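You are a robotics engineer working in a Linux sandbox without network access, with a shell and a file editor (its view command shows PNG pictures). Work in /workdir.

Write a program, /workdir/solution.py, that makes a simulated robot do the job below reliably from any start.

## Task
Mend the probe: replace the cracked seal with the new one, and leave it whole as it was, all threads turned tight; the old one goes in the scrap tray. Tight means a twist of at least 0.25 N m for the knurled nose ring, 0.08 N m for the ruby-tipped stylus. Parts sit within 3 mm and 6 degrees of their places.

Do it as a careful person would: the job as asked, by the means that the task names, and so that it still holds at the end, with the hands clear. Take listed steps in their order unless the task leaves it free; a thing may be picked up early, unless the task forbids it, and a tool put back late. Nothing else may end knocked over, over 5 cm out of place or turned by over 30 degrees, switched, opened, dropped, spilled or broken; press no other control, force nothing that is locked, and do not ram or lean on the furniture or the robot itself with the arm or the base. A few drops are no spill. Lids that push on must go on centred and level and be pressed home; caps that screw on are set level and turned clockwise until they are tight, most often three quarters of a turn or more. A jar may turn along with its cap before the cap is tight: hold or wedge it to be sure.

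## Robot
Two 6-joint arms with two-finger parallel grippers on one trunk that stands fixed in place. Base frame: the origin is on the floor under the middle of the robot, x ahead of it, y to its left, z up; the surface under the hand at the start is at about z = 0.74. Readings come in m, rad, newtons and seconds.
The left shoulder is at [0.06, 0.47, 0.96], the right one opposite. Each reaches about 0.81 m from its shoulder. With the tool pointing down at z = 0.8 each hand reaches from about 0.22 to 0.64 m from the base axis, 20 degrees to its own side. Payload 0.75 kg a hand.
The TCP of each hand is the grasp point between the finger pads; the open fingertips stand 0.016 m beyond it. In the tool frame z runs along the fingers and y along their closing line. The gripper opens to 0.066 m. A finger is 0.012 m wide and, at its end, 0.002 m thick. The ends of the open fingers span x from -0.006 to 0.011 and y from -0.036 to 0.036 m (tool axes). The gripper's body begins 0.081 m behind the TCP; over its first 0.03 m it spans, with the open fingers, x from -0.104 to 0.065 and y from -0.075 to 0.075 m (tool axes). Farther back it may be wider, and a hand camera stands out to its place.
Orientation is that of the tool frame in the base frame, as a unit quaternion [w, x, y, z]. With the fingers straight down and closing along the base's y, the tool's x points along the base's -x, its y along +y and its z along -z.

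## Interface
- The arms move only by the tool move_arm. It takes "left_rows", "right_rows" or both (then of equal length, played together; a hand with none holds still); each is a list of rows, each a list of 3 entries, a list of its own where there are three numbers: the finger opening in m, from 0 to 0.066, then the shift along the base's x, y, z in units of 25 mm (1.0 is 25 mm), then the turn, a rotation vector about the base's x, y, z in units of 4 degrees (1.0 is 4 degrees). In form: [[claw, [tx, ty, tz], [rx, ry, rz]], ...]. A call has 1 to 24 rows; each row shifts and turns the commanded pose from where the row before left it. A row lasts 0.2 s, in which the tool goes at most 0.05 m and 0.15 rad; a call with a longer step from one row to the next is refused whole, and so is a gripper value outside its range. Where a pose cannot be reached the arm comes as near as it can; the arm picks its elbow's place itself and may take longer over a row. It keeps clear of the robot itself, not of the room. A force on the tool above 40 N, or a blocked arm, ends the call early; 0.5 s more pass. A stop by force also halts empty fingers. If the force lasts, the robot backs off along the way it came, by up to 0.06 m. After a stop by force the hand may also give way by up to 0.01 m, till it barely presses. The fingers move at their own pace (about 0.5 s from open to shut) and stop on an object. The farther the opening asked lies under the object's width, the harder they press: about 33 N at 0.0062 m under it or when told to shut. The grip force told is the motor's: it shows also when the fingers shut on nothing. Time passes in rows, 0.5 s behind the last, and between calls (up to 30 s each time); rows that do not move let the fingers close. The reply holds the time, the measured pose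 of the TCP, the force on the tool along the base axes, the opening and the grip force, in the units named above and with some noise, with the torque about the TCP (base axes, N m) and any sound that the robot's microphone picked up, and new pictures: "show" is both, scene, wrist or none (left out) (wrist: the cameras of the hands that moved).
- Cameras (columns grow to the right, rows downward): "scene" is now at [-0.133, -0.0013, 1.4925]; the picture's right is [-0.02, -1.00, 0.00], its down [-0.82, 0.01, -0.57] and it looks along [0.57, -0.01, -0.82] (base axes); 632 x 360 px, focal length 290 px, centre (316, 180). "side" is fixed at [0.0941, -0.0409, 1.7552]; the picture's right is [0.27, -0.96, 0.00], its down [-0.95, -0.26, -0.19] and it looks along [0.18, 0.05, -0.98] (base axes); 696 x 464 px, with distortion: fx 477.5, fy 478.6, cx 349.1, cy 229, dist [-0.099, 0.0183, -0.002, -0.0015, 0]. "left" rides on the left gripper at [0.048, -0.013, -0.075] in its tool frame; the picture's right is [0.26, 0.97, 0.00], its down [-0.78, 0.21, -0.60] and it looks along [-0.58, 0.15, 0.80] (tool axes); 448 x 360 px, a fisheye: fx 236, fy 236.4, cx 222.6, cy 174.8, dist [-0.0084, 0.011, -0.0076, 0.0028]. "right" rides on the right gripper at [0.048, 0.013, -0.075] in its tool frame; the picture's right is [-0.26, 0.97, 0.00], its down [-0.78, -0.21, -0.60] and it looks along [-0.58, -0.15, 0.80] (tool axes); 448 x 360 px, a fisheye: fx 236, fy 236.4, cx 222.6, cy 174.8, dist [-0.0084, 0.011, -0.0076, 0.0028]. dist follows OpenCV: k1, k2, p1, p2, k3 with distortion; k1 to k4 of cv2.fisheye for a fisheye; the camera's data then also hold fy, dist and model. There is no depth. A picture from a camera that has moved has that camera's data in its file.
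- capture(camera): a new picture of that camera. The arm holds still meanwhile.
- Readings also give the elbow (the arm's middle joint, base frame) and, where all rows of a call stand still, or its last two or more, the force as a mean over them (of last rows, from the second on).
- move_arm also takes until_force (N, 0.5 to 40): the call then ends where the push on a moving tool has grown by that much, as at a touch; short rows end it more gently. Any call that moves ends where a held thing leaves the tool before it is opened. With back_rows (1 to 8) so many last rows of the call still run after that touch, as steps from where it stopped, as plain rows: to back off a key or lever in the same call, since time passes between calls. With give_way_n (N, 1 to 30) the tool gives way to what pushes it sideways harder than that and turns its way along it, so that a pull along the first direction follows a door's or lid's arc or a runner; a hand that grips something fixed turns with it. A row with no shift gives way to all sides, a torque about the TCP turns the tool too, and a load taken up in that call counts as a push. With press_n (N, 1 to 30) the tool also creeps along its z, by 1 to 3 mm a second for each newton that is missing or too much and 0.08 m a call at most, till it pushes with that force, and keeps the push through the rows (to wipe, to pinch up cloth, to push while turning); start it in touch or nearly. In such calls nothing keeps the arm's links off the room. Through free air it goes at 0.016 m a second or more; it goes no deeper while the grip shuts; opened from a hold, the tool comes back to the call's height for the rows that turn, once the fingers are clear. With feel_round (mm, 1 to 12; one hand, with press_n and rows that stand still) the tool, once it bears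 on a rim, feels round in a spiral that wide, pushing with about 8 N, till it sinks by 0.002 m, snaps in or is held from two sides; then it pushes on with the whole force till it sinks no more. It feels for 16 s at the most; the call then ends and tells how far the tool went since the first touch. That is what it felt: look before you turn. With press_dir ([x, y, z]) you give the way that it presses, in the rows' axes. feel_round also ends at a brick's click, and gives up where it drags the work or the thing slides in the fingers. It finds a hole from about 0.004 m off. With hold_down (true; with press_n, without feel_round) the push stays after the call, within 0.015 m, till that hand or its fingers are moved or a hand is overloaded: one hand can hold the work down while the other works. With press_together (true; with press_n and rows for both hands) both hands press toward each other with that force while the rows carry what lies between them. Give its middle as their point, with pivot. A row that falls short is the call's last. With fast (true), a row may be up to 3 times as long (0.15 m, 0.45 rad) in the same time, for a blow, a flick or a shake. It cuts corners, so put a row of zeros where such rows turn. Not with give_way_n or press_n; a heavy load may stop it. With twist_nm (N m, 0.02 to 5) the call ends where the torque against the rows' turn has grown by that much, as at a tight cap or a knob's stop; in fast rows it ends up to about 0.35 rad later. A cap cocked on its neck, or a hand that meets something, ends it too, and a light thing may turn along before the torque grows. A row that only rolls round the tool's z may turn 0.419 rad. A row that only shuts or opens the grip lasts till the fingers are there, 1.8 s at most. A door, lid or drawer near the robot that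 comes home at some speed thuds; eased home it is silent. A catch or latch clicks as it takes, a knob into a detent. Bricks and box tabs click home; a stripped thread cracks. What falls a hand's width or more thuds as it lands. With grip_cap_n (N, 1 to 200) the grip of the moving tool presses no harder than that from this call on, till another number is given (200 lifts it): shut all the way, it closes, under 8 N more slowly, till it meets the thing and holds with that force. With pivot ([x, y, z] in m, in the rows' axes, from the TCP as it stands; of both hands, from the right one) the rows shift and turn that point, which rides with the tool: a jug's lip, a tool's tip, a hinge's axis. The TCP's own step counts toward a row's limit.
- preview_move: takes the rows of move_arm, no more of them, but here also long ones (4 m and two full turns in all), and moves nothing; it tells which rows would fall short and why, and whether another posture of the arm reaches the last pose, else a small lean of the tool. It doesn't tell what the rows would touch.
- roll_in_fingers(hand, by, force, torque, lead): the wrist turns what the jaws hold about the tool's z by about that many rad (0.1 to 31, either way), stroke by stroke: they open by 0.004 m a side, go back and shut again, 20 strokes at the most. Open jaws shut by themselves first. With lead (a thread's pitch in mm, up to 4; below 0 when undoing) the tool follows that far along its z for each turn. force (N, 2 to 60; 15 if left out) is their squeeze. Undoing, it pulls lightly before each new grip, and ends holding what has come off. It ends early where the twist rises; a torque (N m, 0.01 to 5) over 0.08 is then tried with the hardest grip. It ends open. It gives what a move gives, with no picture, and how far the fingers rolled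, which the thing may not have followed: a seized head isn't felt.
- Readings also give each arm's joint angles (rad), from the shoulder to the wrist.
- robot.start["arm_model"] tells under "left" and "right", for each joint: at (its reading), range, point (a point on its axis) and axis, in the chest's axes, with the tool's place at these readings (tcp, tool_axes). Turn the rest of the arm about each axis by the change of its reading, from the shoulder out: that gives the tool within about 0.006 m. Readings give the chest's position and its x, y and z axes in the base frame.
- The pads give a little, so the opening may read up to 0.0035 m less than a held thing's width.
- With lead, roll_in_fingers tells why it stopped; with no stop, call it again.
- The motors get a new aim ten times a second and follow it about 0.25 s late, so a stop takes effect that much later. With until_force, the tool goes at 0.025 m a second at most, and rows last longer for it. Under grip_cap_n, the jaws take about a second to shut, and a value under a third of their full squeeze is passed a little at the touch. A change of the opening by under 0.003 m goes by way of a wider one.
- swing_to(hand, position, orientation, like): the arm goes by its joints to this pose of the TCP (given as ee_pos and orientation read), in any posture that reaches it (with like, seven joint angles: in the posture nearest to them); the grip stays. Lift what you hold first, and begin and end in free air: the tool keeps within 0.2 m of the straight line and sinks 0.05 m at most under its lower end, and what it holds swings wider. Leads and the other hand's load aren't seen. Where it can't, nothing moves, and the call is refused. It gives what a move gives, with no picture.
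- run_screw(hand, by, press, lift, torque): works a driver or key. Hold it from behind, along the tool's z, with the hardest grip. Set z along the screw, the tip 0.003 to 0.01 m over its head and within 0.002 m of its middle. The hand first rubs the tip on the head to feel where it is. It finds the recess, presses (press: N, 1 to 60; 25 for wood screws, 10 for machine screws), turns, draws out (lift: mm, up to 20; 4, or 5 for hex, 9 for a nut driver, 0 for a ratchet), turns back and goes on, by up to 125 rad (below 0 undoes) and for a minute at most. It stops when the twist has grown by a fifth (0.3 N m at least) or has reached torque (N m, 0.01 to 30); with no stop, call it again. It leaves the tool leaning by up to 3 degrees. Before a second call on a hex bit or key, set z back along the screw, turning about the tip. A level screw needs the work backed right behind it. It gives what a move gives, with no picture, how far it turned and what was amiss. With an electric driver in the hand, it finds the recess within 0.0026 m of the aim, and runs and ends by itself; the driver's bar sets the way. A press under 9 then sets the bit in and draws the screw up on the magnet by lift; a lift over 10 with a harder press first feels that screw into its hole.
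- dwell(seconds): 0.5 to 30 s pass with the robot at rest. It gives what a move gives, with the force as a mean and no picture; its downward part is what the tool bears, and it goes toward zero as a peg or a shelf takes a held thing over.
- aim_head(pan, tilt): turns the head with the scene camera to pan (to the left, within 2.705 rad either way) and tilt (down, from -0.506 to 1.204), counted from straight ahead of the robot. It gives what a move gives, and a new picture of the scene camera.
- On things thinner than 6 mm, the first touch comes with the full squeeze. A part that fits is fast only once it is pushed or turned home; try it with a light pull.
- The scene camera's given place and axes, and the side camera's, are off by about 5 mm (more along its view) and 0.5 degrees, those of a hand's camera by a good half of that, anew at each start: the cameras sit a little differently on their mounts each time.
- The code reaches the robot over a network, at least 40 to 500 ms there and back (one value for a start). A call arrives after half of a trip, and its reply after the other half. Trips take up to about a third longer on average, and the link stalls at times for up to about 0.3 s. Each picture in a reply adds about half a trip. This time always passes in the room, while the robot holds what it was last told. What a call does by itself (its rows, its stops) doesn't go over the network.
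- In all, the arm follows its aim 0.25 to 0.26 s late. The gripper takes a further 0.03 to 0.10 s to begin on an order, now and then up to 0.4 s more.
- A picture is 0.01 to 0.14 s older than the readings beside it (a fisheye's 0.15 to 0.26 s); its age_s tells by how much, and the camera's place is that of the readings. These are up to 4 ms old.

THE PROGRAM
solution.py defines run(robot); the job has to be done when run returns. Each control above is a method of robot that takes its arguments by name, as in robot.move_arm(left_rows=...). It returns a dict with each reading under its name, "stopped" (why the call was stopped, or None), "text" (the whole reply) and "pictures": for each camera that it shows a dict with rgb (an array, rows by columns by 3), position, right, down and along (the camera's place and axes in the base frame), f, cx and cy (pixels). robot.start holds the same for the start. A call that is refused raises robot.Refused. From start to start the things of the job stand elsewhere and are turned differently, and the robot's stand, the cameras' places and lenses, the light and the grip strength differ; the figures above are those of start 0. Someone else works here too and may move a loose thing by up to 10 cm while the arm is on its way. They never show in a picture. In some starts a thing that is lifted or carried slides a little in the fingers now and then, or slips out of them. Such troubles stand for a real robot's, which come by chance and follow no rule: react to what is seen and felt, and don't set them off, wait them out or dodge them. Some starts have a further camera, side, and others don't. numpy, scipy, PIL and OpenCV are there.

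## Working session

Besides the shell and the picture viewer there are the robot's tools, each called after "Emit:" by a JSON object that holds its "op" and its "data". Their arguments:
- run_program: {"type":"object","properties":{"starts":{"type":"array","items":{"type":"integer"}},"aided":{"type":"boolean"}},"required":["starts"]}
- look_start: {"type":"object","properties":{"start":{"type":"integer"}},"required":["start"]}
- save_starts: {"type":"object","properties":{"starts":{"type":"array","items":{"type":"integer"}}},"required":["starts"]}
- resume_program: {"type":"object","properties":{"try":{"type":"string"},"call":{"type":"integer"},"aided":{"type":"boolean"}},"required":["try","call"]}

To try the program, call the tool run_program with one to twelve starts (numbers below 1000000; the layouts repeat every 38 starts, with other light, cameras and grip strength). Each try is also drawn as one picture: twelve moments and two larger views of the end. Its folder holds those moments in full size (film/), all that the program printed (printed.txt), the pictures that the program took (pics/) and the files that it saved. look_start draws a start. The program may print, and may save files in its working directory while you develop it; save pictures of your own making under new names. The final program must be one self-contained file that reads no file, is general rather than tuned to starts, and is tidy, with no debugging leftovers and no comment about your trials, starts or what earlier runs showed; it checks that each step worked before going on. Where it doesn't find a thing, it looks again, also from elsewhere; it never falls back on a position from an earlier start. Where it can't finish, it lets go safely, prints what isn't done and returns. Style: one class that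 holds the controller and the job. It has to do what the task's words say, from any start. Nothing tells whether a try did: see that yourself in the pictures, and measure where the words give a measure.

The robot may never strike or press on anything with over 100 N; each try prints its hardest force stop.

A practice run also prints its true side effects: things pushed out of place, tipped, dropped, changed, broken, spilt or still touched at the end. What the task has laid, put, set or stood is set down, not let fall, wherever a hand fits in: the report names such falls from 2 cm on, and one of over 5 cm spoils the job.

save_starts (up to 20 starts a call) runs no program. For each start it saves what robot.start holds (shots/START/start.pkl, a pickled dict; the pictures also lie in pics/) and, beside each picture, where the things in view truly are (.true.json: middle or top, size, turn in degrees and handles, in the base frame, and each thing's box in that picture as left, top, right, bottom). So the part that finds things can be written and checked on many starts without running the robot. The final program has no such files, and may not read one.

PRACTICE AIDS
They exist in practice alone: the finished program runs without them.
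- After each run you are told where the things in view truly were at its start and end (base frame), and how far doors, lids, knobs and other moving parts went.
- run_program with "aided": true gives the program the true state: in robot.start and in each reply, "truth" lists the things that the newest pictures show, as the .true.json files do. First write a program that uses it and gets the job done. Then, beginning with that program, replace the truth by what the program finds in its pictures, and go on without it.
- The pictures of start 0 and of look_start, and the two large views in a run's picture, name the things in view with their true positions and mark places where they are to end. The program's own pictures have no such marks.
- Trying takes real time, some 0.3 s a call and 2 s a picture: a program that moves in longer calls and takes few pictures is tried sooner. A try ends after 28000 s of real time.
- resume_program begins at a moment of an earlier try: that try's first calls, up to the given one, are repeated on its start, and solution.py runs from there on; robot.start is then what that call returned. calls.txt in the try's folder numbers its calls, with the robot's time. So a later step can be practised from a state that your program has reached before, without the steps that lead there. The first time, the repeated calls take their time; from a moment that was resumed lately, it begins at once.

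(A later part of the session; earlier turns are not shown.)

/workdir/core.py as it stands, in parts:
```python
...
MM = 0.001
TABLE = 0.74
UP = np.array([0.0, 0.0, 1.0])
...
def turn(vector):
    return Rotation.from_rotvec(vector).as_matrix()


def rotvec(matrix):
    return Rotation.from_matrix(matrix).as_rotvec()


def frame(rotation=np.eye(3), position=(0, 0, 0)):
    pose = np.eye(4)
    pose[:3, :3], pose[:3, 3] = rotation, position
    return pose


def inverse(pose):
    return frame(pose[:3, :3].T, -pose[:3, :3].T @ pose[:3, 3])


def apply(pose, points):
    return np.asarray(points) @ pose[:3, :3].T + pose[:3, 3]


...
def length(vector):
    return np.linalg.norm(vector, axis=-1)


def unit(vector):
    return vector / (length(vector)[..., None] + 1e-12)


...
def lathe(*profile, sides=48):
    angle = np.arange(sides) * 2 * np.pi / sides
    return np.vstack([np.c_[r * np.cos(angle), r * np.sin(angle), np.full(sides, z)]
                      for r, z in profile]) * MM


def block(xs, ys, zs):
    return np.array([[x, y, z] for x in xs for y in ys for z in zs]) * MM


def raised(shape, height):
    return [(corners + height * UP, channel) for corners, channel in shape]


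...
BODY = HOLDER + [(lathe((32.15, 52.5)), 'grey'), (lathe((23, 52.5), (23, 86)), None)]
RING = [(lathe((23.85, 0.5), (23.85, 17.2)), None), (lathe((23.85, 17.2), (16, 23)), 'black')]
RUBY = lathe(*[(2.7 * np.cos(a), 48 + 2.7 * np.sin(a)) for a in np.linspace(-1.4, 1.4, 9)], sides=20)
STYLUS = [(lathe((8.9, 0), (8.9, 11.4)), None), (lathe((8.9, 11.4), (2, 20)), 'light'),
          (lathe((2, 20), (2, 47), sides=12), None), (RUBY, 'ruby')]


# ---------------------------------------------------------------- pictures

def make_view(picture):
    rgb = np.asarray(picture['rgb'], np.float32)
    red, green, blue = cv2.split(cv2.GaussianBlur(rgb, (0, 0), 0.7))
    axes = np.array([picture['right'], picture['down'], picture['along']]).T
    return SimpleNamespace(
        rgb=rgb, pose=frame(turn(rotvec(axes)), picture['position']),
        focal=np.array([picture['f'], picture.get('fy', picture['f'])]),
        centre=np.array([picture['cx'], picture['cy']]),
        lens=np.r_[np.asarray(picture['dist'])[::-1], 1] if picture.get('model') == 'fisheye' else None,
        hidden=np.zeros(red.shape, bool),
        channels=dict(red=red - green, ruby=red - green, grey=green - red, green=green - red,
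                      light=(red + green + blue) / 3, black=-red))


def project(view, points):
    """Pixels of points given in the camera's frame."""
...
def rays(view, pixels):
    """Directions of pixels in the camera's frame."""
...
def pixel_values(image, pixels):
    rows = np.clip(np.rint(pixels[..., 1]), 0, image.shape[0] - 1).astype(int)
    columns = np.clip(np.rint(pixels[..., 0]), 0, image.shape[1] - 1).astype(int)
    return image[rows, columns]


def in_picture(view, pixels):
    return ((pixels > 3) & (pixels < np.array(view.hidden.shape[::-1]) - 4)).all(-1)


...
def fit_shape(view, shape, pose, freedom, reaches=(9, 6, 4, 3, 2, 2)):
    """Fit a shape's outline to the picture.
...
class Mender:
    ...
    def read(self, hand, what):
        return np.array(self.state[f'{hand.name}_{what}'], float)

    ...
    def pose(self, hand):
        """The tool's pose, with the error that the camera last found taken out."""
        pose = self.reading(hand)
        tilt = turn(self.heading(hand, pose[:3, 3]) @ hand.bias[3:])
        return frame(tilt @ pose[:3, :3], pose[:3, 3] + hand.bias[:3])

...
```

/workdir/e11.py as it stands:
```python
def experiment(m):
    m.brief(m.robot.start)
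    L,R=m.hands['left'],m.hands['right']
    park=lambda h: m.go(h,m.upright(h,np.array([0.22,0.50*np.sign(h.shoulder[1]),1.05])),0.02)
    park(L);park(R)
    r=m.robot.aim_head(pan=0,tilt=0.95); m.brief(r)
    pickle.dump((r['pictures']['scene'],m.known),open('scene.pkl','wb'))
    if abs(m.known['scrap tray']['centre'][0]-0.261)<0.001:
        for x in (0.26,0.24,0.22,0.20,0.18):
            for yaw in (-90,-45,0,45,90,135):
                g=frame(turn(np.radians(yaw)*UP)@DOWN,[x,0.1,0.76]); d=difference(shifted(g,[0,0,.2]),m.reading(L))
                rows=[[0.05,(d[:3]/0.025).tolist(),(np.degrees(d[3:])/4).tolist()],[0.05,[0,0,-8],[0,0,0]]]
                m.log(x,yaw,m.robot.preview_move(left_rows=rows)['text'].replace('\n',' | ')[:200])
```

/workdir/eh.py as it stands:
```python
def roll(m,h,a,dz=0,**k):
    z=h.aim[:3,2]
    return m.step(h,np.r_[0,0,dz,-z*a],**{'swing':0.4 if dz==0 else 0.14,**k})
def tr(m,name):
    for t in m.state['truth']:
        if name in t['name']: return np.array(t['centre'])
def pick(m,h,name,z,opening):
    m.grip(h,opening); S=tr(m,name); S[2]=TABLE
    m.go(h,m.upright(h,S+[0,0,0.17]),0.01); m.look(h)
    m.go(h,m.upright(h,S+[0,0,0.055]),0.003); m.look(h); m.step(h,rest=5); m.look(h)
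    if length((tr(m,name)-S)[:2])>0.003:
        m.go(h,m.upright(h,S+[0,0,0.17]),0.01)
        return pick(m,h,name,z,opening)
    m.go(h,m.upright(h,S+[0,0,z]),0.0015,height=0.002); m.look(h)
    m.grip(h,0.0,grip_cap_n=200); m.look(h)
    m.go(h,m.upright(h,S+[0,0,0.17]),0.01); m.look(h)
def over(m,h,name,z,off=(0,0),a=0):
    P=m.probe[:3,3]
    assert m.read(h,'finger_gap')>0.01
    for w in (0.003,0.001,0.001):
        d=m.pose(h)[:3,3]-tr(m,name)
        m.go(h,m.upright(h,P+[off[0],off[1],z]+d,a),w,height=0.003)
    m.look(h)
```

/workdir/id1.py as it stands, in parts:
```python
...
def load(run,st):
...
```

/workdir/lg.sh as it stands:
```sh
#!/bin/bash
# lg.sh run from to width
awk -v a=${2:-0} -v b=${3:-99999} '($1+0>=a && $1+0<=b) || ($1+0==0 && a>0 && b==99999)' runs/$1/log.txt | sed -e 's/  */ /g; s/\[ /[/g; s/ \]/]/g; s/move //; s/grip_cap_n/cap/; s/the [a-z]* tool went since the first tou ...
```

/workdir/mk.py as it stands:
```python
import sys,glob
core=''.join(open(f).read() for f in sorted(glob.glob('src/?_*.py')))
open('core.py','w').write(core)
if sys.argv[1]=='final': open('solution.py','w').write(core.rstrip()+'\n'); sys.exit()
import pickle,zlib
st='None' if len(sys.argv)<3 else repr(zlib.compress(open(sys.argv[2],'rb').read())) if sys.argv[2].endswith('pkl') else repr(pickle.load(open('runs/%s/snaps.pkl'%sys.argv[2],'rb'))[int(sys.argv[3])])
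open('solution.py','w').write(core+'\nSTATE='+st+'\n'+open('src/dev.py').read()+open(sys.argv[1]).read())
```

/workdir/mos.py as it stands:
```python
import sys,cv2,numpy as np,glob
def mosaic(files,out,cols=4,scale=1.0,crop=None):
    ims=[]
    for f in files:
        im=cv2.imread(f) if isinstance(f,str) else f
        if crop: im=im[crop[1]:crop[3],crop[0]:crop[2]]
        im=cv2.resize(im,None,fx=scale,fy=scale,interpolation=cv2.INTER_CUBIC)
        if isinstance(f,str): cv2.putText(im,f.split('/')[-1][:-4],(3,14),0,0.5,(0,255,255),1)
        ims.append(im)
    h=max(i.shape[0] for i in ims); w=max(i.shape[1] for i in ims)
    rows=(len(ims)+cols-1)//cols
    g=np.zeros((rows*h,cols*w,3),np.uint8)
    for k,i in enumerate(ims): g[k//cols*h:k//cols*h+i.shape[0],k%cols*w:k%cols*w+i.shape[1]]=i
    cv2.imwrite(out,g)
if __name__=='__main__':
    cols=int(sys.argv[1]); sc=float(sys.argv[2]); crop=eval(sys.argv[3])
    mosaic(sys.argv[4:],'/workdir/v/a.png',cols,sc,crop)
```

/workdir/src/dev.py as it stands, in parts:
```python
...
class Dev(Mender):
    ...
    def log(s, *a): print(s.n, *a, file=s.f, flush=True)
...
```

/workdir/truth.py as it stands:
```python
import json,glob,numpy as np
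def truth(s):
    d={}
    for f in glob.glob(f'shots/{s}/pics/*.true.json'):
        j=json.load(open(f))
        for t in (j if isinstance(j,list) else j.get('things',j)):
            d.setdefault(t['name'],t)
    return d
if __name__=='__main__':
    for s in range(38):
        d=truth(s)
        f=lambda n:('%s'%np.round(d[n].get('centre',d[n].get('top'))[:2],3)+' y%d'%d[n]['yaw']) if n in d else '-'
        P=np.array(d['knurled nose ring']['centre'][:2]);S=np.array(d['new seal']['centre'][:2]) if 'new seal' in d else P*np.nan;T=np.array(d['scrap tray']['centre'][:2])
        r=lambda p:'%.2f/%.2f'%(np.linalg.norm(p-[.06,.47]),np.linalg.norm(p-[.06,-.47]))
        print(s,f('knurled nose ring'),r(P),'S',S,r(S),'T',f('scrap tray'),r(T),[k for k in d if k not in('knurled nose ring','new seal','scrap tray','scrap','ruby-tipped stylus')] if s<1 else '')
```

```bash
cd /workdir; cut -c1-170 runs/020_start76/log.txt | sed -n 3,40p | awk '{$1="";print}' | sort | uniq | awk 'length>60' | head -20; sed -n 3p runs/020_start76/log.txt
cat > sc0.py <<'E'
import pickle,glob,cv2,numpy as np
from mos import mosaic
from core import *
from truth import truth
ims=[]
for f in sorted(glob.glob('runs/0*/scene.pkl')):
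    p,t=pickle.load(open(f,'rb')); v=make_view(p); s=int(f.split('start')[1].split('/')[0])
    rgb=cv2.GaussianBlur(v.rgb,(0,0),0.7)+4
    g=np.array([[x,y,TABLE] for x in np.arange(.26,.5,.01) for y in np.arange(-.1,.3,.01)])
    val=lambda pts:pixel_values(rgb,project(v,apply(inverse(v.pose),pts)))
    w=np.median(val(g),0)
    def abl(c):
        n=np.log(c/w); return np.stack([n[...,0]-n[...,1],n[...,2]-n[...,1],n[...,1]],-1)
    W=abl(val(g)); W=W[(abs(W[:,0])<.1)&(abs(W[:,1])<.15)]
    T=truth(s%38); L=T.get('leaflet')
    S=np.array(t['new seal']['centre']); P=np.array(t['knurled nose ring']['centre'])
    np.set_printoptions(precision=2,suppress=True)
    lf=np.median(abl(val(np.array(L['centre'])+np.random.randn(200,3)*.02)),0) if L else 0
    print(s,w.round(),W.std(0),'leaf',lf,'seal',abl(val(S+[0,.01,.005]))[0],'tray',abl(val(t['scrap']['top']))[0],'box',abl(val(P+[-.04,0,-.08]))[0])
E
python3 sc0.py
```

```text
 0.18 -45 left hand would fall short: row 2 (row 2: the arm would meet the robot's body; short by 0.091 m and 0.0 rad; no clear posture reaches the last pose from here)
 0.18 -90 left hand would fall short: row 2 (row 2: the arm would meet the robot's body; short by 0.09 m and 0.0 rad; no clear posture reaches the last pose from here)
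 0.18 0 left hand would fall short: row 2 (row 2: the arm would meet the robot's body; short by 0.091 m and 0.0 rad; no clear posture reaches the last pose from here)
 0.18 135 left hand would fall short: row 1, 2 (row 1: joint 6 at its end (1 is at the shoulder); short by 0.084 m and 0.454 rad; no clear posture reaches the last pose
 0.18 45 left hand would fall short: row 2 (row 2: the arm would meet the robot's body; short by 0.091 m and 0.0 rad; no clear posture reaches the last pose from here)
 0.18 90 left hand would fall short: row 2 (row 2: the arm would meet the robot's body; short by 0.091 m and 0.0 rad; no clear posture reaches the last pose from here)
 0.2 -45 left hand would fall short: row 2 (row 2: the arm would meet the robot's body; short by 0.091 m and 0.0 rad; no clear posture reaches the last pose from here)
 0.2 -90 left hand would fall short: row 2 (row 2: the arm would meet the robot's body; short by 0.09 m and 0.0 rad; no clear posture reaches the last pose from here)
 0.2 0 left hand would fall short: row 2 (row 2: the arm would meet the robot's body; short by 0.034 m and 0.0 rad; no clear posture reaches the last pose from here; it
 0.2 135 left hand would fall short: row 1, 2 (row 1: joint 6 at its end (1 is at the shoulder); short by 0.078 m and 0.419 rad; no clear posture reaches the last pose
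 0.2 45 left hand would fall short: row 2 (row 2: the arm would meet the robot's body; short by 0.091 m and 0.0 rad; no clear posture reaches the last pose from here)
 0.2 90 left hand would fall short: row 2 (row 2: the arm would meet the robot's body; short by 0.091 m and 0.0 rad; no clear posture reaches the last pose from here)
 0.22 -45 left hand would fall short: row 2 (row 2: the arm would meet the robot's body; short by 0.064 m and 0.0 rad; no clear posture reaches the last pose from here;
 0.22 -90 left hand would fall short: row 2 (row 2: the arm would meet the robot's body; short by 0.071 m and 0.0 rad; no clear posture reaches the last pose from here;
 0.22 0 left hand would fall short: row 2 (row 2: the arm would meet the robot's body; short by 0.005 m and 0.0 rad; no clear posture reaches the last pose from here; i
 0.22 135 left hand would fall short: row 1, 2 (row 1: joint 6 at its end (1 is at the shoulder); short by 0.071 m and 0.384 rad; no clear posture reaches the last pose
 0.22 45 left hand would fall short: row 2 (row 2: the arm would meet the robot's body; short by 0.062 m and 0.0 rad; no clear posture reaches the last pose from here;
 0.22 90 left hand would fall short: row 2 (row 2: the arm would meet the robot's body; short by 0.071 m and 0.0 rad; no clear posture reaches the last pose from here;
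 0.24 135 left hand would fall short: row 1, 2 (row 1: joint 6 at its end (1 is at the shoulder); short by 0.065 m and 0.349 rad; another posture of the arm reaches the
 0.26 135 left hand would fall short: row 1, 2 (row 1: joint 6 at its end (1 is at the shoulder); short by 0.058 m and 0.314 rad; another posture of the arm reaches the
4 0.26 -90 every row is in reach
40 [186. 156. 113.] [0.02 0.02 0.13] leaf 0 seal [-0.89 -0.28 -0.17] tray [ 0.7   0.13 -0.55] box [ 0.69 -0.25 -1.19]
42 [176. 149. 112.] [0.02 0.02 0.16] leaf [-0.14  0.2   0.24] seal [-0.07 -0.03  0.  ] tray [ 0.73  0.13 -0.6 ] box [ 0.64 -0.1  -0.79]
44 [185. 158. 115.] [0.02 0.02 0.3 ] leaf [-0.15  0.21  0.29] seal [-0.9  -0.18  0.08] tray [ 0.93  0.01 -0.79] box [ 0.7  -0.18 -0.88]
47 [174. 147. 112.] [0.01 0.02 0.12] leaf 0 seal [-0.37 -0.14 -0.15] tray [ 0.87  0.06 -0.78] box [ 0.76 -0.36 -1.26]
51 [177. 145. 104.] [0.02 0.02 0.18] leaf [-0.15  0.21  0.26] seal [-0.95 -0.24 -0.16] tray [ 0.96  0.03 -0.79] box [ 0.67 -0.17 -0.83]
52 [230. 193. 137.] [0.01 0.02 0.17] leaf [-0.16  0.2   0.19] seal [-0.79 -0.28 -0.16] tray [ 0.73  0.08 -0.62] box [ 0.74 -0.29 -1.28]
53 [183. 156. 116.] [0.01 0.02 0.11] leaf 0 seal [-0.9  -0.25 -0.06] tray [ 0.67  0.13 -0.52] box [ 0.75 -0.31 -1.24]
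55 [198. 169. 131.] [0.02 0.03 0.29] leaf [-0.17  0.19  0.29] seal [-0.95 -0.32 -0.22] tray [ 0.77  0.06 -0.58] box [ 0.62 -0.15 -0.76]
59 [171. 151. 118.] [0.01 0.02 0.15] leaf 0 seal [-0.74 -0.22 -0.15] tray [ 0.76  0.12 -0.63] box [ 0.73 -0.25 -1.26]
66 [212. 181. 129.] [0.01 0.02 0.17] leaf 0 seal [-0.69 -0.23 -0.14] tray [ 0.81  0.07 -0.68] box [ 0.67 -0.16 -1.01]
67 [202. 172. 126.] [0.02 0.02 0.13] leaf [-0.15  0.2   0.22] seal [-0.32 -0.1  -0.  ] tray [ 0.84  0.06 -0.71] box [ 0.64 -0.12 -0.59]
68 [203. 164. 120.] [0.02 0.02 0.23] leaf [-0.17  0.2   0.25] seal [-0.81 -0.3  -0.61] tray [ 0.82  0.07 -0.65] box [ 0.75 -0.45 -1.43]
76 [191. 155. 113.] [0.01 0.02 0.11] leaf [-0.14  0.2   0.24] seal [-0.71 -0.22 -0.08] tray [ 0.8   0.09 -0.74] box [ 0.51 -0.15 -1.03]
77 [191. 159. 116.] [0.02 0.02 0.16] leaf [-0.14  0.2   0.25] seal [-0.92 -0.22 -0.08] tray [ 0.9   0.01 -0.8 ] box [ 0.71 -0.27 -1.23]
78 [201. 150.  98.] [0.02 0.02 0.1 ] leaf 0 seal [-0.38 -0.19 -0.16] tray [ 0.7   0.13 -0.58] box [ 0.74 -0.59 -1.32]
79 [181. 147. 104.] [0.02 0.02 0.13] leaf 0 seal [-0.8  -0.24 -0.04] tray [ 0.79  0.07 -0.68] box [ 0.66 -0.28 -1.18]
80 [179. 147. 108.] [0.01 0.02 0.16] leaf [-0.14  0.19  0.16] seal [-0.86 -0.2  -0.04] tray [ 0.83  0.09 -0.72] box [ 0.74 -0.27 -1.33]
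81 [197. 162. 118.] [0.01 0.01 0.09] leaf [-0.14  0.19  0.25] seal [-0.84 -0.24 -0.1 ] tray [ 0.84  0.05 -0.74] box [ 0.72 -0.19 -1.23]
82 [194. 160. 115.] [0.02 0.02 0.33] leaf [-0.15  0.21  0.26] seal [-0.87 -0.25 -0.11] tray [ 0.81  0.08 -0.64] box [ 0.65 -0.14 -0.79]
83 [198. 171. 126.] [0.02 0.02 0.15] leaf [-0.15  0.19  0.25] seal [-0.8  -0.19  0.03] tray [ 0.74  0.09 -0.61] box [ 0.32 -0.07 -0.81]
84 [197. 160. 114.] [0.01 0.02 0.17] leaf [-0.14  0.19  0.15] seal [-0.19 -0.05  0.  ] tray [ 0.78  0.07 -0.71] box [ 0.89 -0.64 -1.49]
85 [219. 176. 129.] [0.01 0.02 0.11] leaf 0 seal [-0.03 -0.   -0.02] tray [ 0.77  0.03 -0.77] box [ 0.01  0.01 -0.21]
86 [209. 177. 131.] [0.02 0.01 0.09] leaf 0 seal [-0.85 -0.25 -0.09] tray [ 0.65  0.1  -0.53] box [ 0.54 -0.23 -1.11]
87 [210. 168. 122.] [0.02 0.02 0.15] leaf [-0.14  0.18  0.16] seal [-0.83 -0.23 -0.07] tray [ 0.68  0.13 -0.53] box [ 0.77 -0.44 -1.41]
```

```bash
cd /workdir; cat eh.py > e12.py; cat >> e12.py <<'E'
def experiment(m):
    h=m.hands['left']
    for i in range(22): roll(m,h,-0.06,rest=2)
    for i in range(10): roll(m,h,0.06,rest=2)
E
python3 mk.py e12.py 018_start0 348
```

```text
(no output)
```

Emit:
{"op": "resume_program", "data": {"try": "018_start0", "call": 348, "aided": true}}

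```text
start 0: the program ran to its end; ended at 435 s after 32 calls; force stops 0; side effects: none; picture: runs/021_start0/film.png
truly, at the start (base frame, m): new seal middle [0.358, 0.166, 0.745], turned -85.0 degrees; knurled nose ring middle [0.41, 0.05, 0.837], turned -90.0 degrees; ruby-tipped stylus middle [0.41, 0.05, 0.876], turned -90.0 degrees; scrap top [0.261, -0.204, 0.744], turned -116.0 degrees; scrap tray middle [0.261, -0.204, 0.754], turned -116.0 degrees; leaflet middle [0.623, -0.042, 0.873], turned -96.0 degrees
truly, at the end (base frame, m): knurled nose ring middle [0.41, 0.05, 0.837], turned 44.0 degrees; ruby-tipped stylus middle [0.29, 0.099, 0.765], turned 137.0 degrees; cracked seal middle [0.364, -0.088, 0.745], turned -104.0 degrees; scrap top [0.261, -0.204, 0.744], turned -116.0 degrees; leaflet middle [0.623, -0.042, 0.873], turned -96.0 degrees; scrap tray middle [0.261, -0.204, 0.754], turned -116.0 degrees
```

```bash
cd /workdir; ./lg.sh 021_start0 | sed -e 's/tilt\[[^]]*\]//; s/ l t[0-9]*//' | cut -c1-140
```

```text
349 p[1. 0. 103.1]  q6 -0.19 gap 66.0/0N F[7 -9 -2] T[0.05 0.11 0.1] 
350 p[-0.5 0.9 103.7]  q6 -0.25 gap 66.0/0N F[-1 1 -2] T[-0.02 0.06 0.13] 
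351 p[0.2 0.4 104.]  q6 -0.31 gap 66.0/0N F[3 -2 -3] T[0.02 0.1 0.13] 
352 p[0.9 -0.6 103.2]  q6 -0.37 gap 66.0/0N F[10 -12 -2] T[0.08 0.13 0.1] 
353 p[-0.3 0.7 103.4]  q6 -0.43 gap 66.0/0N F[-2 1 -2] T[-0.07 -0.07 0.18] 
354 p[0.5 0.1 103.7]  q6 -0.49 gap 66.0/0N F[3 -4 -2] T[0.04 0.09 0.09] 
355 p[0.2 0.2 103.8]  q6 -0.55 gap 66.0/0N F[1 -2 -3] T[-0.14 -0.01 0.12] 
356 p[0.4 0.2 104.1]  q6 -0.61 gap 66.0/0N F[-2 2 -3] T[-0.1 -0.04 0.15] 
357 p[0.2 0.4 104.2]  q6 -0.67 gap 66.0/0N F[-2 1 -3] T[-0.12 -0.04 0.16] 
358 p[1. -1. 104.6]  q6 -0.73 gap 66.0/0N F[8 -9 -1] T[0.05 0.12 0.12] 
359 p[0.7 -0.6 104.7]  q6 -0.79 gap 66.0/0N F[3 -4 -3] T[-0.05 -0.09 0.15] 
360 p[0.5 -0.2 104.7]  q6 -0.85 gap 66.0/0N F[3 -5 -2] T[-0.05 -0.04 0.13] 
361 p[-0.3 0.2 105.1]  q6 -0.92 gap 66.0/0N F[1 -1 -1] T[0.14 0.06 0.11] 
362 p[1.3 -0.6 105.4]  q6 -0.97 gap 66.0/0N F[3 -4 -2] T[-0.11 -0.06 0.11] 
363 p[0.9 0.2 105.4]  q6 -1.03 gap 66.0/0N F[-1 1 -2] T[-0.1 -0.07 0.13] 
364 p[0.7 -0.2 105.6]  q6 -1.09 gap 66.0/0N F[4 -6 -3] T[-0.13 -0.04 0.15] 
365 p[0.7 -0.2 105.7]  q6 -1.15 gap 66.0/0N F[4 -5 -2] T[-0.11 -0.07 0.1] 
366 p[0.5 0.2 105.8]  q6 -1.21 gap 66.0/0N F[4 -5 -2] T[0.03 0.05 0.13] 
367 p[1. -0.8 106.]  q6 -1.28 gap 66.0/0N F[6 -8 -1] T[-0.02 0.04 0.16] 
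368 p[1. -0.7 106.1]  q6 -1.34 gap 66.0/0N F[4 -5 -2] T[-0.09 -0.07 0.1] 
369 p[0.8 -0.5 106.2]  q6 -1.39 gap 66.0/0N F[2 -3 -3] T[0. 0.05 0.13] 
370 p[0.6 -0.2 106.4]  q6 -1.45 gap 66.0/0N F[-1 0 -1] T[-0.05 -0.08 0.13] 
371 p[0.5 0.1 106.6]  q6 -1.41 gap 66.0/0N F[0 0 -2] T[-0.04 -0.15 -0.12] 
372 p[0.7 0. 106.7]  q6 -1.35 gap 66.0/0N F[0 -1 -2] T[-0.06 -0.1 -0.13] 
373 p[0.9 -0.1 106.8]  q6 -1.29 gap 66.0/0N F[4 -4 -1] T[0. -0.05 -0.13] 
374 p[0.9 -0.2 106.9]  q6 -1.22 gap 66.0/0N F[1 -1 -2] T[-0.02 -0.05 -0.11] 
375 p[0.8 -0.3 107.]  q6 -1.17 gap 66.0/0N F[-3 4 -2] T[-0.04 -0.05 -0.13] 
376 p[0.8 -0.4 107.1]  q6 -1.10 gap 66.0/0N F[2 -2 -1] T[0.09 0.03 -0.15] 
377 p[0.8 -0.4 107.2]  q6 -1.05 gap 66.0/0N F[3 -1 -1] T[0.08 0.05 -0.15] 
378 p[1. -0.7 107.2]  q6 -0.99 gap 66.0/0N F[7 -6 0] T[0.11 0.06 -0.17] 
379 p[0.9 -0.8 107.3]  q6 -0.93 gap 66.0/0N F[2 -2 0] T[0.08 0.07 -0.11] 
380 p[0.8 -0.8 107.3]  q6 -0.87 gap 66.0/0N F[0 1 -1] T[0. -0.12 -0.14] 
```

```bash
cd /workdir; sed -i "s/    h=m.hands\['left'\]/    h=m.hands['left']; h.opening=0.0/" e12.py; python3 mk.py e12.py 018_start0 348
```

```text
(no output)
```

Emit:
{"op": "resume_program", "data": {"try": "018_start0", "call": 348, "aided": true}}

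```text
start 0: the program ran to its end; ended at 439 s after 32 calls; force stops 0; side effects: tp ring is still touched; picture: runs/022_start0/film.png
truly, at the start (base frame, m): new seal middle [0.358, 0.166, 0.745], turned -85.0 degrees; knurled nose ring middle [0.41, 0.05, 0.837], turned -90.0 degrees; ruby-tipped stylus middle [0.41, 0.05, 0.876], turned -90.0 degrees; scrap top [0.261, -0.204, 0.744], turned -116.0 degrees; scrap tray middle [0.261, -0.204, 0.754], turned -116.0 degrees; leaflet middle [0.623, -0.042, 0.873], turned -96.0 degrees
truly, at the end (base frame, m): knurled nose ring middle [0.41, 0.05, 0.837], turned 32.0 degrees; ruby-tipped stylus middle [0.29, 0.099, 0.765], turned 137.0 degrees; cracked seal middle [0.364, -0.088, 0.745], turned -104.0 degrees; scrap top [0.261, -0.204, 0.744], turned -116.0 degrees; leaflet middle [0.623, -0.042, 0.873], turned -96.0 degrees; scrap tray middle [0.261, -0.204, 0.754], turned -116.0 degrees
```

```bash
cd /workdir; ./lg.sh 022_start0 | sed -e 's/tilt\[[^]]*\]//; s/ l t[0-9]*//; s/F\[[^]]*\]//; s/T\[[^ ]* [^ ]*/T/' | cut -c1-140
```

```text
349 p[0.9 -1.5 103.1]  q6 -0.18 gap 47.3/33N  T 0.75] <knu[0 0 97] y42 t0>
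350 p[0.8 -1.4 103.1]  q6 -0.23 gap 47.3/33N  T 0.87] <knu[0 0 97] y39 t0>
351 p[0.6 -1.1 103.]  q6 -0.29 gap 47.3/33N  T 0.99] <knu[0 0 97] y37 t0>
352 p[0.3 -0.7 103.]  q6 -0.35 gap 47.6/33N  T 0.99] <knu[0 0 97] y36 t0>
353 p[-0.1 0.5 103.2]  q6 -0.41 gap 47.9/33N  T 0.86] 
354 p[-0.4 1.9 103.1]  q6 -0.47 gap 47.9/33N  T 0.71] <knu[0 0 97] y35 t0>
355 p[-0.3 2.9 103.]  q6 -0.54 gap 47.6/33N  T 0.51] 
356 p[0.3 4.4 103.]  q6 -0.59 gap 47.3/32N  T 0.62] 
357 p[0.5 5.6 102.8]  q6 -0.65 gap 46.9/32N  T 0.76] 
358 p[0.7 6.7 103.2]  q6 -0.71 gap 46.9/32N  T 0.86] 
359 p[1.3 8.1 102.9]  q6 -0.78 gap 46.2/30N  T 0.65] 
360 p[1.9 8.4 103.]  q6 -0.84 gap 46.2/29N  T 0.74] <knu[0 0 97] y33 t0>
361 p[3. 9.9 103.1]  q6 -0.91 gap 44.9/31N  T 0.17] 
362 p[3.7 11. 103.1]  q6 -0.96 gap 43.9/28N  T 0.32] 
363 p[4.6 12.2 103.2]  q6 -1.03 gap 42.8/33N  T 0.29] <knu[0 0 97] y32 t0>
364 p[5.5 12.8 103.]  q6 -1.08 gap 42.5/31N  T 0.57] 
365 p[7.2 13.9 102.7]  q6 -1.15 gap 40.8/32N  T 0.15] 
366 p[9.1 15.4 102.7]  q6 -1.21 gap 38.1/33N  T 0.17] 
367 p[10.5 16.1 102.9]  q6 -1.27 gap 37.1/28N  T 0.18] 
368 p[12.2 16.9 103.]  q6 -1.33 gap 35.4/33N  T 0.37] 
369 p[14.4 16.7 102.8]  q6 -1.40 gap 33.0/32N  T 0.18] 
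370 p[15.9 17. 102.9]  q6 -1.45 gap 31.3/26N  T 0.2] 
371 p[15.9 17.7 102.9]  q6 -1.41 gap 30.3/30N  T -0.27] 
372 p[16.1 20.6 102.9]  q6 -1.34 gap 24.8/32N  T -0.02] 
373 p[15.5 21.9 102.9]  q6 -1.29 gap 21.8/33N  T -0.25] 
374 p[14.7 23.5 102.9]  q6 -1.23 gap 19.7/33N  T -0.31] 
375 p[16.7 26.9 104.2]  q6 -1.17 gap 0.0/26N  T -0.07] stopped in row 3 : the held thing left the tool; RESET 
376 p[16. 27.4 104.3]  q6 -1.12 gap 0.0/26N  T -0.1] 
377 p[17.7 27.4 103.7]  q6 -1.05 gap 0.0/26N  T -0.11] 
378 p[17.7 27.6 103.4]  q6 -0.99 gap 0.0/26N  T -0.09] 
379 p[17.6 28. 103.4]  q6 -0.94 gap 0.0/26N  T -0.18] 
380 p[17.3 28.5 103.4]  q6 -0.88 gap 0.0/26N  T -0.19] 
```

```bash
cd /workdir; python3 -c "
import pickle,glob,cv2
from mos import mosaic
ims=[]
for f in sorted(glob.glob('runs/019_*/views.pkl'))[:4]:
    for v in pickle.load(open(f,'rb')): ims.append(v['rgb'][...,::-1].copy())
V=pickle.load(open('runs/018_start0/views.pkl','rb'))
for v in V:
    if v['n'] in (359,368,372,379): ims.append(v['rgb'][...,::-1].copy())
mosaic(ims,'v/a.png',4,0.9)"
```

```text
(no output)
```

View /workdir/v/a.png

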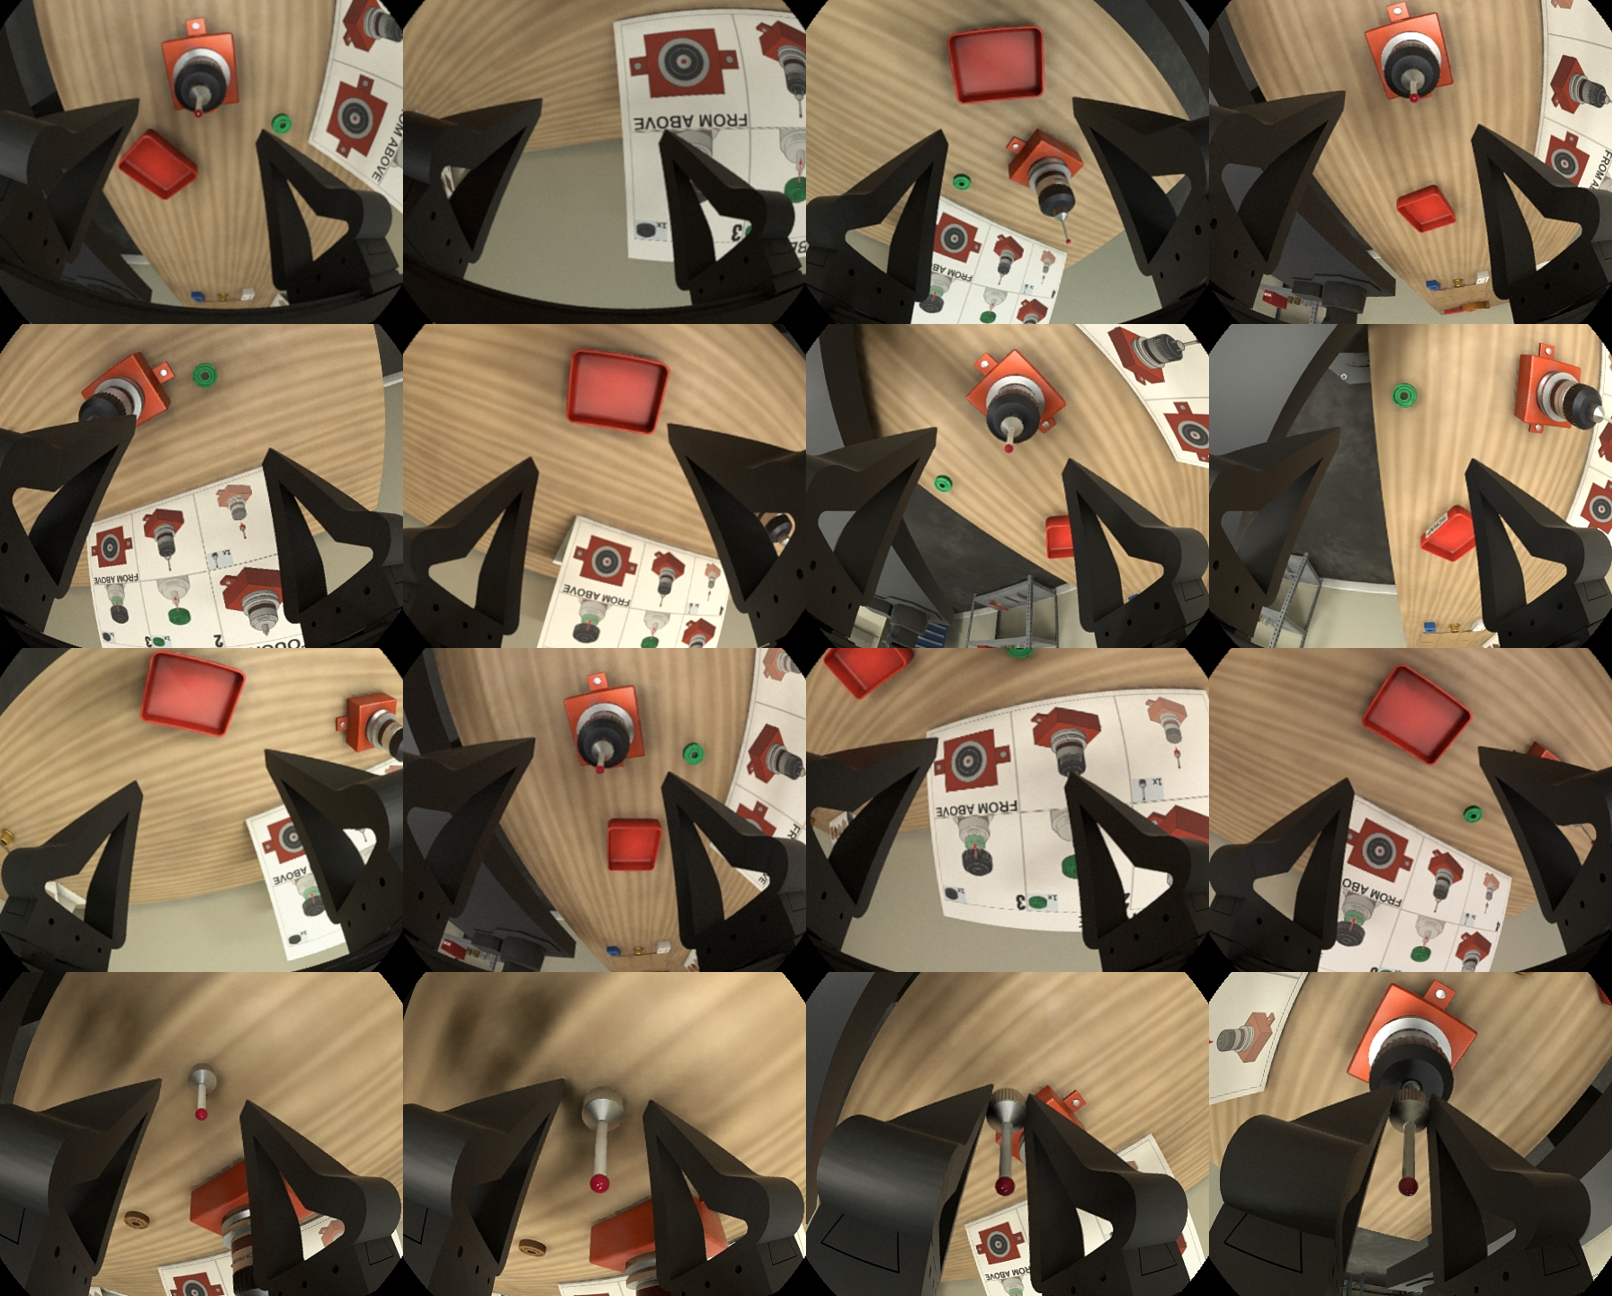

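```bash
cd /workdir; cp -r src src_old; python3 - <<'E'
s=open('src/a_geom.py').read()
i=s.index('RING = [')
s=s[:i]+'''RING = [(lathe((23.85, 0.5), (23.85, 17.2)), None), (lathe((23.85, 17.2), (16, 23)), 'black')]
LOOSE_RING = [(lathe((23.85, 0.5), (23.85, 17.2), (16, 23)), 'black')]
RUBY = lathe(*[(2.7 * np.cos(a), 48 + 2.7 * np.sin(a)) for a in np.linspace(-1.4, 1.4, 9)], sides=20)
SHAFT = lathe((2, 20), (2, 47), sides=12)
STYLUS = [(lathe((8.9, 0), (8.9, 11.4)), None), (lathe((8.9, 11.4), (2, 20)), 'light'), (SHAFT, None), (RUBY, 'ruby')]
LOOSE_STYLUS = [(lathe((8.9, 0), (8.9, 11.4)), None), (lathe((8.9, 11.4), (2, 20)), 'steel'), (SHAFT, None), (RUBY, 'ruby')]
SEAL = lathe((15, 0), (16, 1), (16, 9), (15, 10))
TRAY = [(np.vstack([lathe((5, 0), (8, 28), sides=16) + corner for corner in block((-47, 47), (-37, 37), (0,))]), 'red')]


'''
open('src/a_geom.py','w').write(s)
s=open('src/b_vis.py').read()
s=s.replace("light=(red + green + blue) / 3, black=-red))","steel=1.5 * blue - red, light=(red + green + blue) / 3, black=-red))")
s=s.replace("""    rgb = np.asarray(picture['rgb'], np.float32)
    red, green, blue = cv2.split(cv2.GaussianBlur(rgb, (0, 0), 0.7))""","""    rgb = cv2.GaussianBlur(np.asarray(picture['rgb'], np.float32), (0, 0), 0.7)
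    red, green, blue = cv2.split(rgb)""")
s+='''
def on_table(view, pixels, height=0.0):
    """Where the rays through pixels reach a height above the table."""
    ways = rays(view, pixels) @ view.pose[:3, :3].T
    return view.pose[:3, 3] + ways * (TABLE + height - view.pose[2, 3]) / np.minimum(ways[:, 2:], -1e-3)


def values_at(view, image, points):
    """An image's values at points of the base frame, and which of these the picture holds."""
    pixels = project(view, apply(inverse(view.pose), points))
    return pixel_values(image, pixels), in_picture(view, pixels) & ~pixel_values(view.hidden, pixels)


def colours(view, bare):
    """Masks of the job's colours, judged against the table's colour at the points bare."""
    samples, shown = values_at(view, view.rgb, bare)
    tint = np.log((view.rgb + 4) / (np.median(samples[shown] if shown.any() else samples, 0) + 4))
    warm, light, cool = tint[..., 0] - tint[..., 1], tint[..., 1], tint[..., 2] - tint[..., 1]
    masks = dict(table=(abs(warm) < 0.07) & (abs(cool) < 0.1) & (light > -1),
                 paper=(abs(warm + 0.16) < 0.08) & (cool > 0.1) & (light > -0.3),
                 steel=(warm < -0.04) & (cool > 0.07) & (light > -1),
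                 black=(abs(warm + 0.15) < 0.2) & (light < -0.8),
                 brown=(abs(warm - 0.25) < 0.17) & (cool < -0.13) & (light < -0.25),
                 red=warm > 0.4, ruby=(warm > 0.4) & (cool > 0.1), green=warm < -0.45)
    return {name: mask & ~view.hidden for name, mask in masks.items()}


def spots(view, masks, colour, width, height):
    """Where on the table patches of a colour lie that may be a thing of this width, largest first."""
    count, labels, stats, middles = cv2.connectedComponentsWithStats(masks[colour].astype(np.uint8))
    found = []
    for index in sorted(range(1, count), key=lambda index: -stats[index, 4])[:30]:
        place = on_table(view, middles[index], height)[0]
        size = width * view.focal[0] / length(place - view.pose[:3, 3])
        if max(3, 0.1 * size ** 2) < stats[index, 4] < 2.5 * size ** 2 + 10:
            patch = (labels == index).astype(np.uint8)
            around = cv2.dilate(patch, np.ones((13, 13))) > cv2.dilate(patch, np.ones((5, 5)))
            if masks['table'][around].mean() > 0.2:
                found.append(place - height * UP)
    return found


def find_leaflet(view, masks):
    """The table's outline in the scene picture, and the two ends of the leaflet's foot on it."""
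    table, shown = values_at(view, masks['table'], GRID.reshape(-1, 3))
    bare = cv2.morphologyEx((table & shown).reshape(GRID.shape[:2]).astype(np.uint8), cv2.MORPH_OPEN, np.ones((5, 5)))
    top = cv2.fillConvexPoly(np.zeros_like(bare), cv2.convexHull(largest_patch(bare)), 1)
    paper = values_at(view, masks['paper'], GRID.reshape(-1, 3))[0].reshape(top.shape) & cv2.erode(top, np.ones((5, 5)))
    patch = largest_patch(cv2.morphologyEx(paper, cv2.MORPH_OPEN, np.ones((2, 2))))
    corners = cv2.approxPolyDP(cv2.convexHull(patch), 2.5, True)[:, 0]
    corners = GRID[corners[:, 1], corners[:, 0]]
    edges = np.stack([corners, np.roll(corners, -1, 0)], 1)
    facing = np.cross(edges[:, 1] - edges[:, 0], unit(edges.mean(1) - view.pose[:3, 3]))[:, 2]
    return bare & top, top, edges[np.argmax(facing)]


def largest_patch(mask):
    contours = cv2.findContours(mask, cv2.RETR_EXTERNAL, cv2.CHAIN_APPROX_SIMPLE)[0]
    return max(contours, key=cv2.contourArea, default=np.zeros((1, 1, 2), np.int32))


GRID = np.stack(np.meshgrid(np.arange(0.1, 0.9, 0.005), np.arange(-0.6, 0.6, 0.005), TABLE, indexing='ij'), -1)[:, :, 0]


'''
open('src/b_vis.py','w').write(s)
E
python3 mk.py e11.py; cat > sc1.py <<'E'
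import pickle,glob,cv2,numpy as np,time
from mos import mosaic
from core import *
from truth import truth
np.set_printoptions(precision=2,suppress=True)
WHOLE=BODY+raised(RING,86*MM)
def match(view,shape,places):
    fits=[fit_shape(view,shape,inverse(view.pose)@frame(turn(yaw*UP),p),[.01,.01,0,0,0,.2],(5,3,2)) for p in places for yaw in np.arange(0,np.pi,np.pi/6)]
    fits.sort(key=lambda f:-f[1]); return [(view.pose@f[0],f[1]) for f in fits]
ims=[]
for f in sorted(glob.glob('runs/0*/scene.pkl')):
    p,t=pickle.load(open(f,'rb')); v=make_view(p); s=int(f.split('start')[1].split('/')[0]); t0=time.time()
    M=colours(v,GRID[32:80,100:180].reshape(-1,3))
    bare,top,foot=find_leaflet(v,M)
    reds=[q for q in spots(v,M,'red',.1,.025) if abs(q[1])<.6 and q[0]<.75]
    out=''
    for shape,name in ((WHOLE,'knurled nose ring'),(TRAY,'scrap tray')):
        F=match(v,shape,reds); P,sh=F[0]; other=[b for a,b in F if length(a[:3,3]-P[:3,3])>.05]
        yaw=lambda P:(np.degrees(rotvec(P[:3,:3])[2])-t[name]['yaw']+90)%180-90
        oy=[b for a,b in F if length(a[:3,3]-P[:3,3])<.05 and abs(yaw(a)-yaw(P))>15]
        out+=' %s %.1f s%.2f/%.2f/%.2f |'%(np.rint((P[:2,3]-t[name]['centre'][:2])*1e3),yaw(P),sh,max(other+[0]),max(oy+[0]))
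    G=spots(v,M,'green',.032,.007)
    L=truth(s%38).get('leaflet'); lf=''
    if L: lf=np.rint(apply(inverse(frame(turn(np.radians(L['yaw'])*UP),L['centre'])),foot)[:,:2].ravel()*1e3)
    print(s,len(reds),out,[np.rint((g[:2]-t['new seal']['centre'][:2])*1e3).tolist() for g in G],lf,'%.1fs'%(time.time()-t0))
    im=values_at(v,v.rgb,GRID.reshape(-1,3))[0].reshape(*top.shape,3)[...,::-1].astype(np.uint8).copy()
    im[bare>0]=im[bare>0]*[1,1,0.6]; im[top==0]//=2
    cv2.line(im,*[(int((q[1]+.6)/.005),int((q[0]-.1)/.005)) for q in foot],(0,0,255))
    ims.append(im[::-1,::-1])
mosaic(ims,'v/a.png',6,1.1)
E
python3 sc1.py
```

```text
40 2  [-14.   5.] 4.5 s0.54/0.31/0.54 | [-1.  6.] 0.8 s0.73/0.42/0.43 | [[-5.0, 7.0]]  0.1s
42 2  [-21.  -2.] 88.9 s0.57/0.33/0.56 | [-12.   4.] -0.3 s0.67/0.43/0.39 | [[-16.0, -4.0]] [-256.  134.  243.  165.] 0.1s
44 2  [-4. -1.] -14.5 s0.64/0.17/0.61 | [2. 4.] 0.3 s0.76/0.35/0.36 | [[625.0, -521.0], [4.0, 5.0]] [-154.  214.  306.   91.] 0.1s
47 2  [-6. -6.] 3.3 s0.58/0.23/0.52 | [ 5. -7.] -1.6 s0.77/0.46/0.29 | [[4.0, -6.0]]  0.1s
51 2  [-6. -2.] -10.9 s0.53/0.37/0.47 | [2. 3.] -1.7 s0.73/0.28/0.46 | [[457.0, -727.0], [1.0, 9.0]] [-223.  119.  279.  148.] 0.1s
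52 2  [-11.   5.] 6.1 s0.67/0.30/0.55 | [-1.  8.] 0.2 s0.74/0.44/0.44 | [[-7.0, 4.0]] [-223.  272.  301.  194.] 0.1s
53 2  [-10.   2.] -89.3 s0.57/0.23/0.55 | [1. 2.] -0.5 s0.76/0.35/0.27 | [[0.0, 3.0]]  0.1sTraceback (most recent call last):
  File "/workdir/sc1.py", line 20, in <module>
    oy=[b for a,b in F if length(a[:3,3]-P[:3,3])<.05 and abs(yaw(a)-yaw(P))>15]
                                                              ~~~^^^
  File "/workdir/sc1.py", line 19, in <lambda>
    yaw=lambda P:(np.degrees(rotvec(P[:3,:3])[2])-t[name]['yaw']+90)%180-90
                                                  ~^^^^^^
KeyError: 'scrap tray'
```

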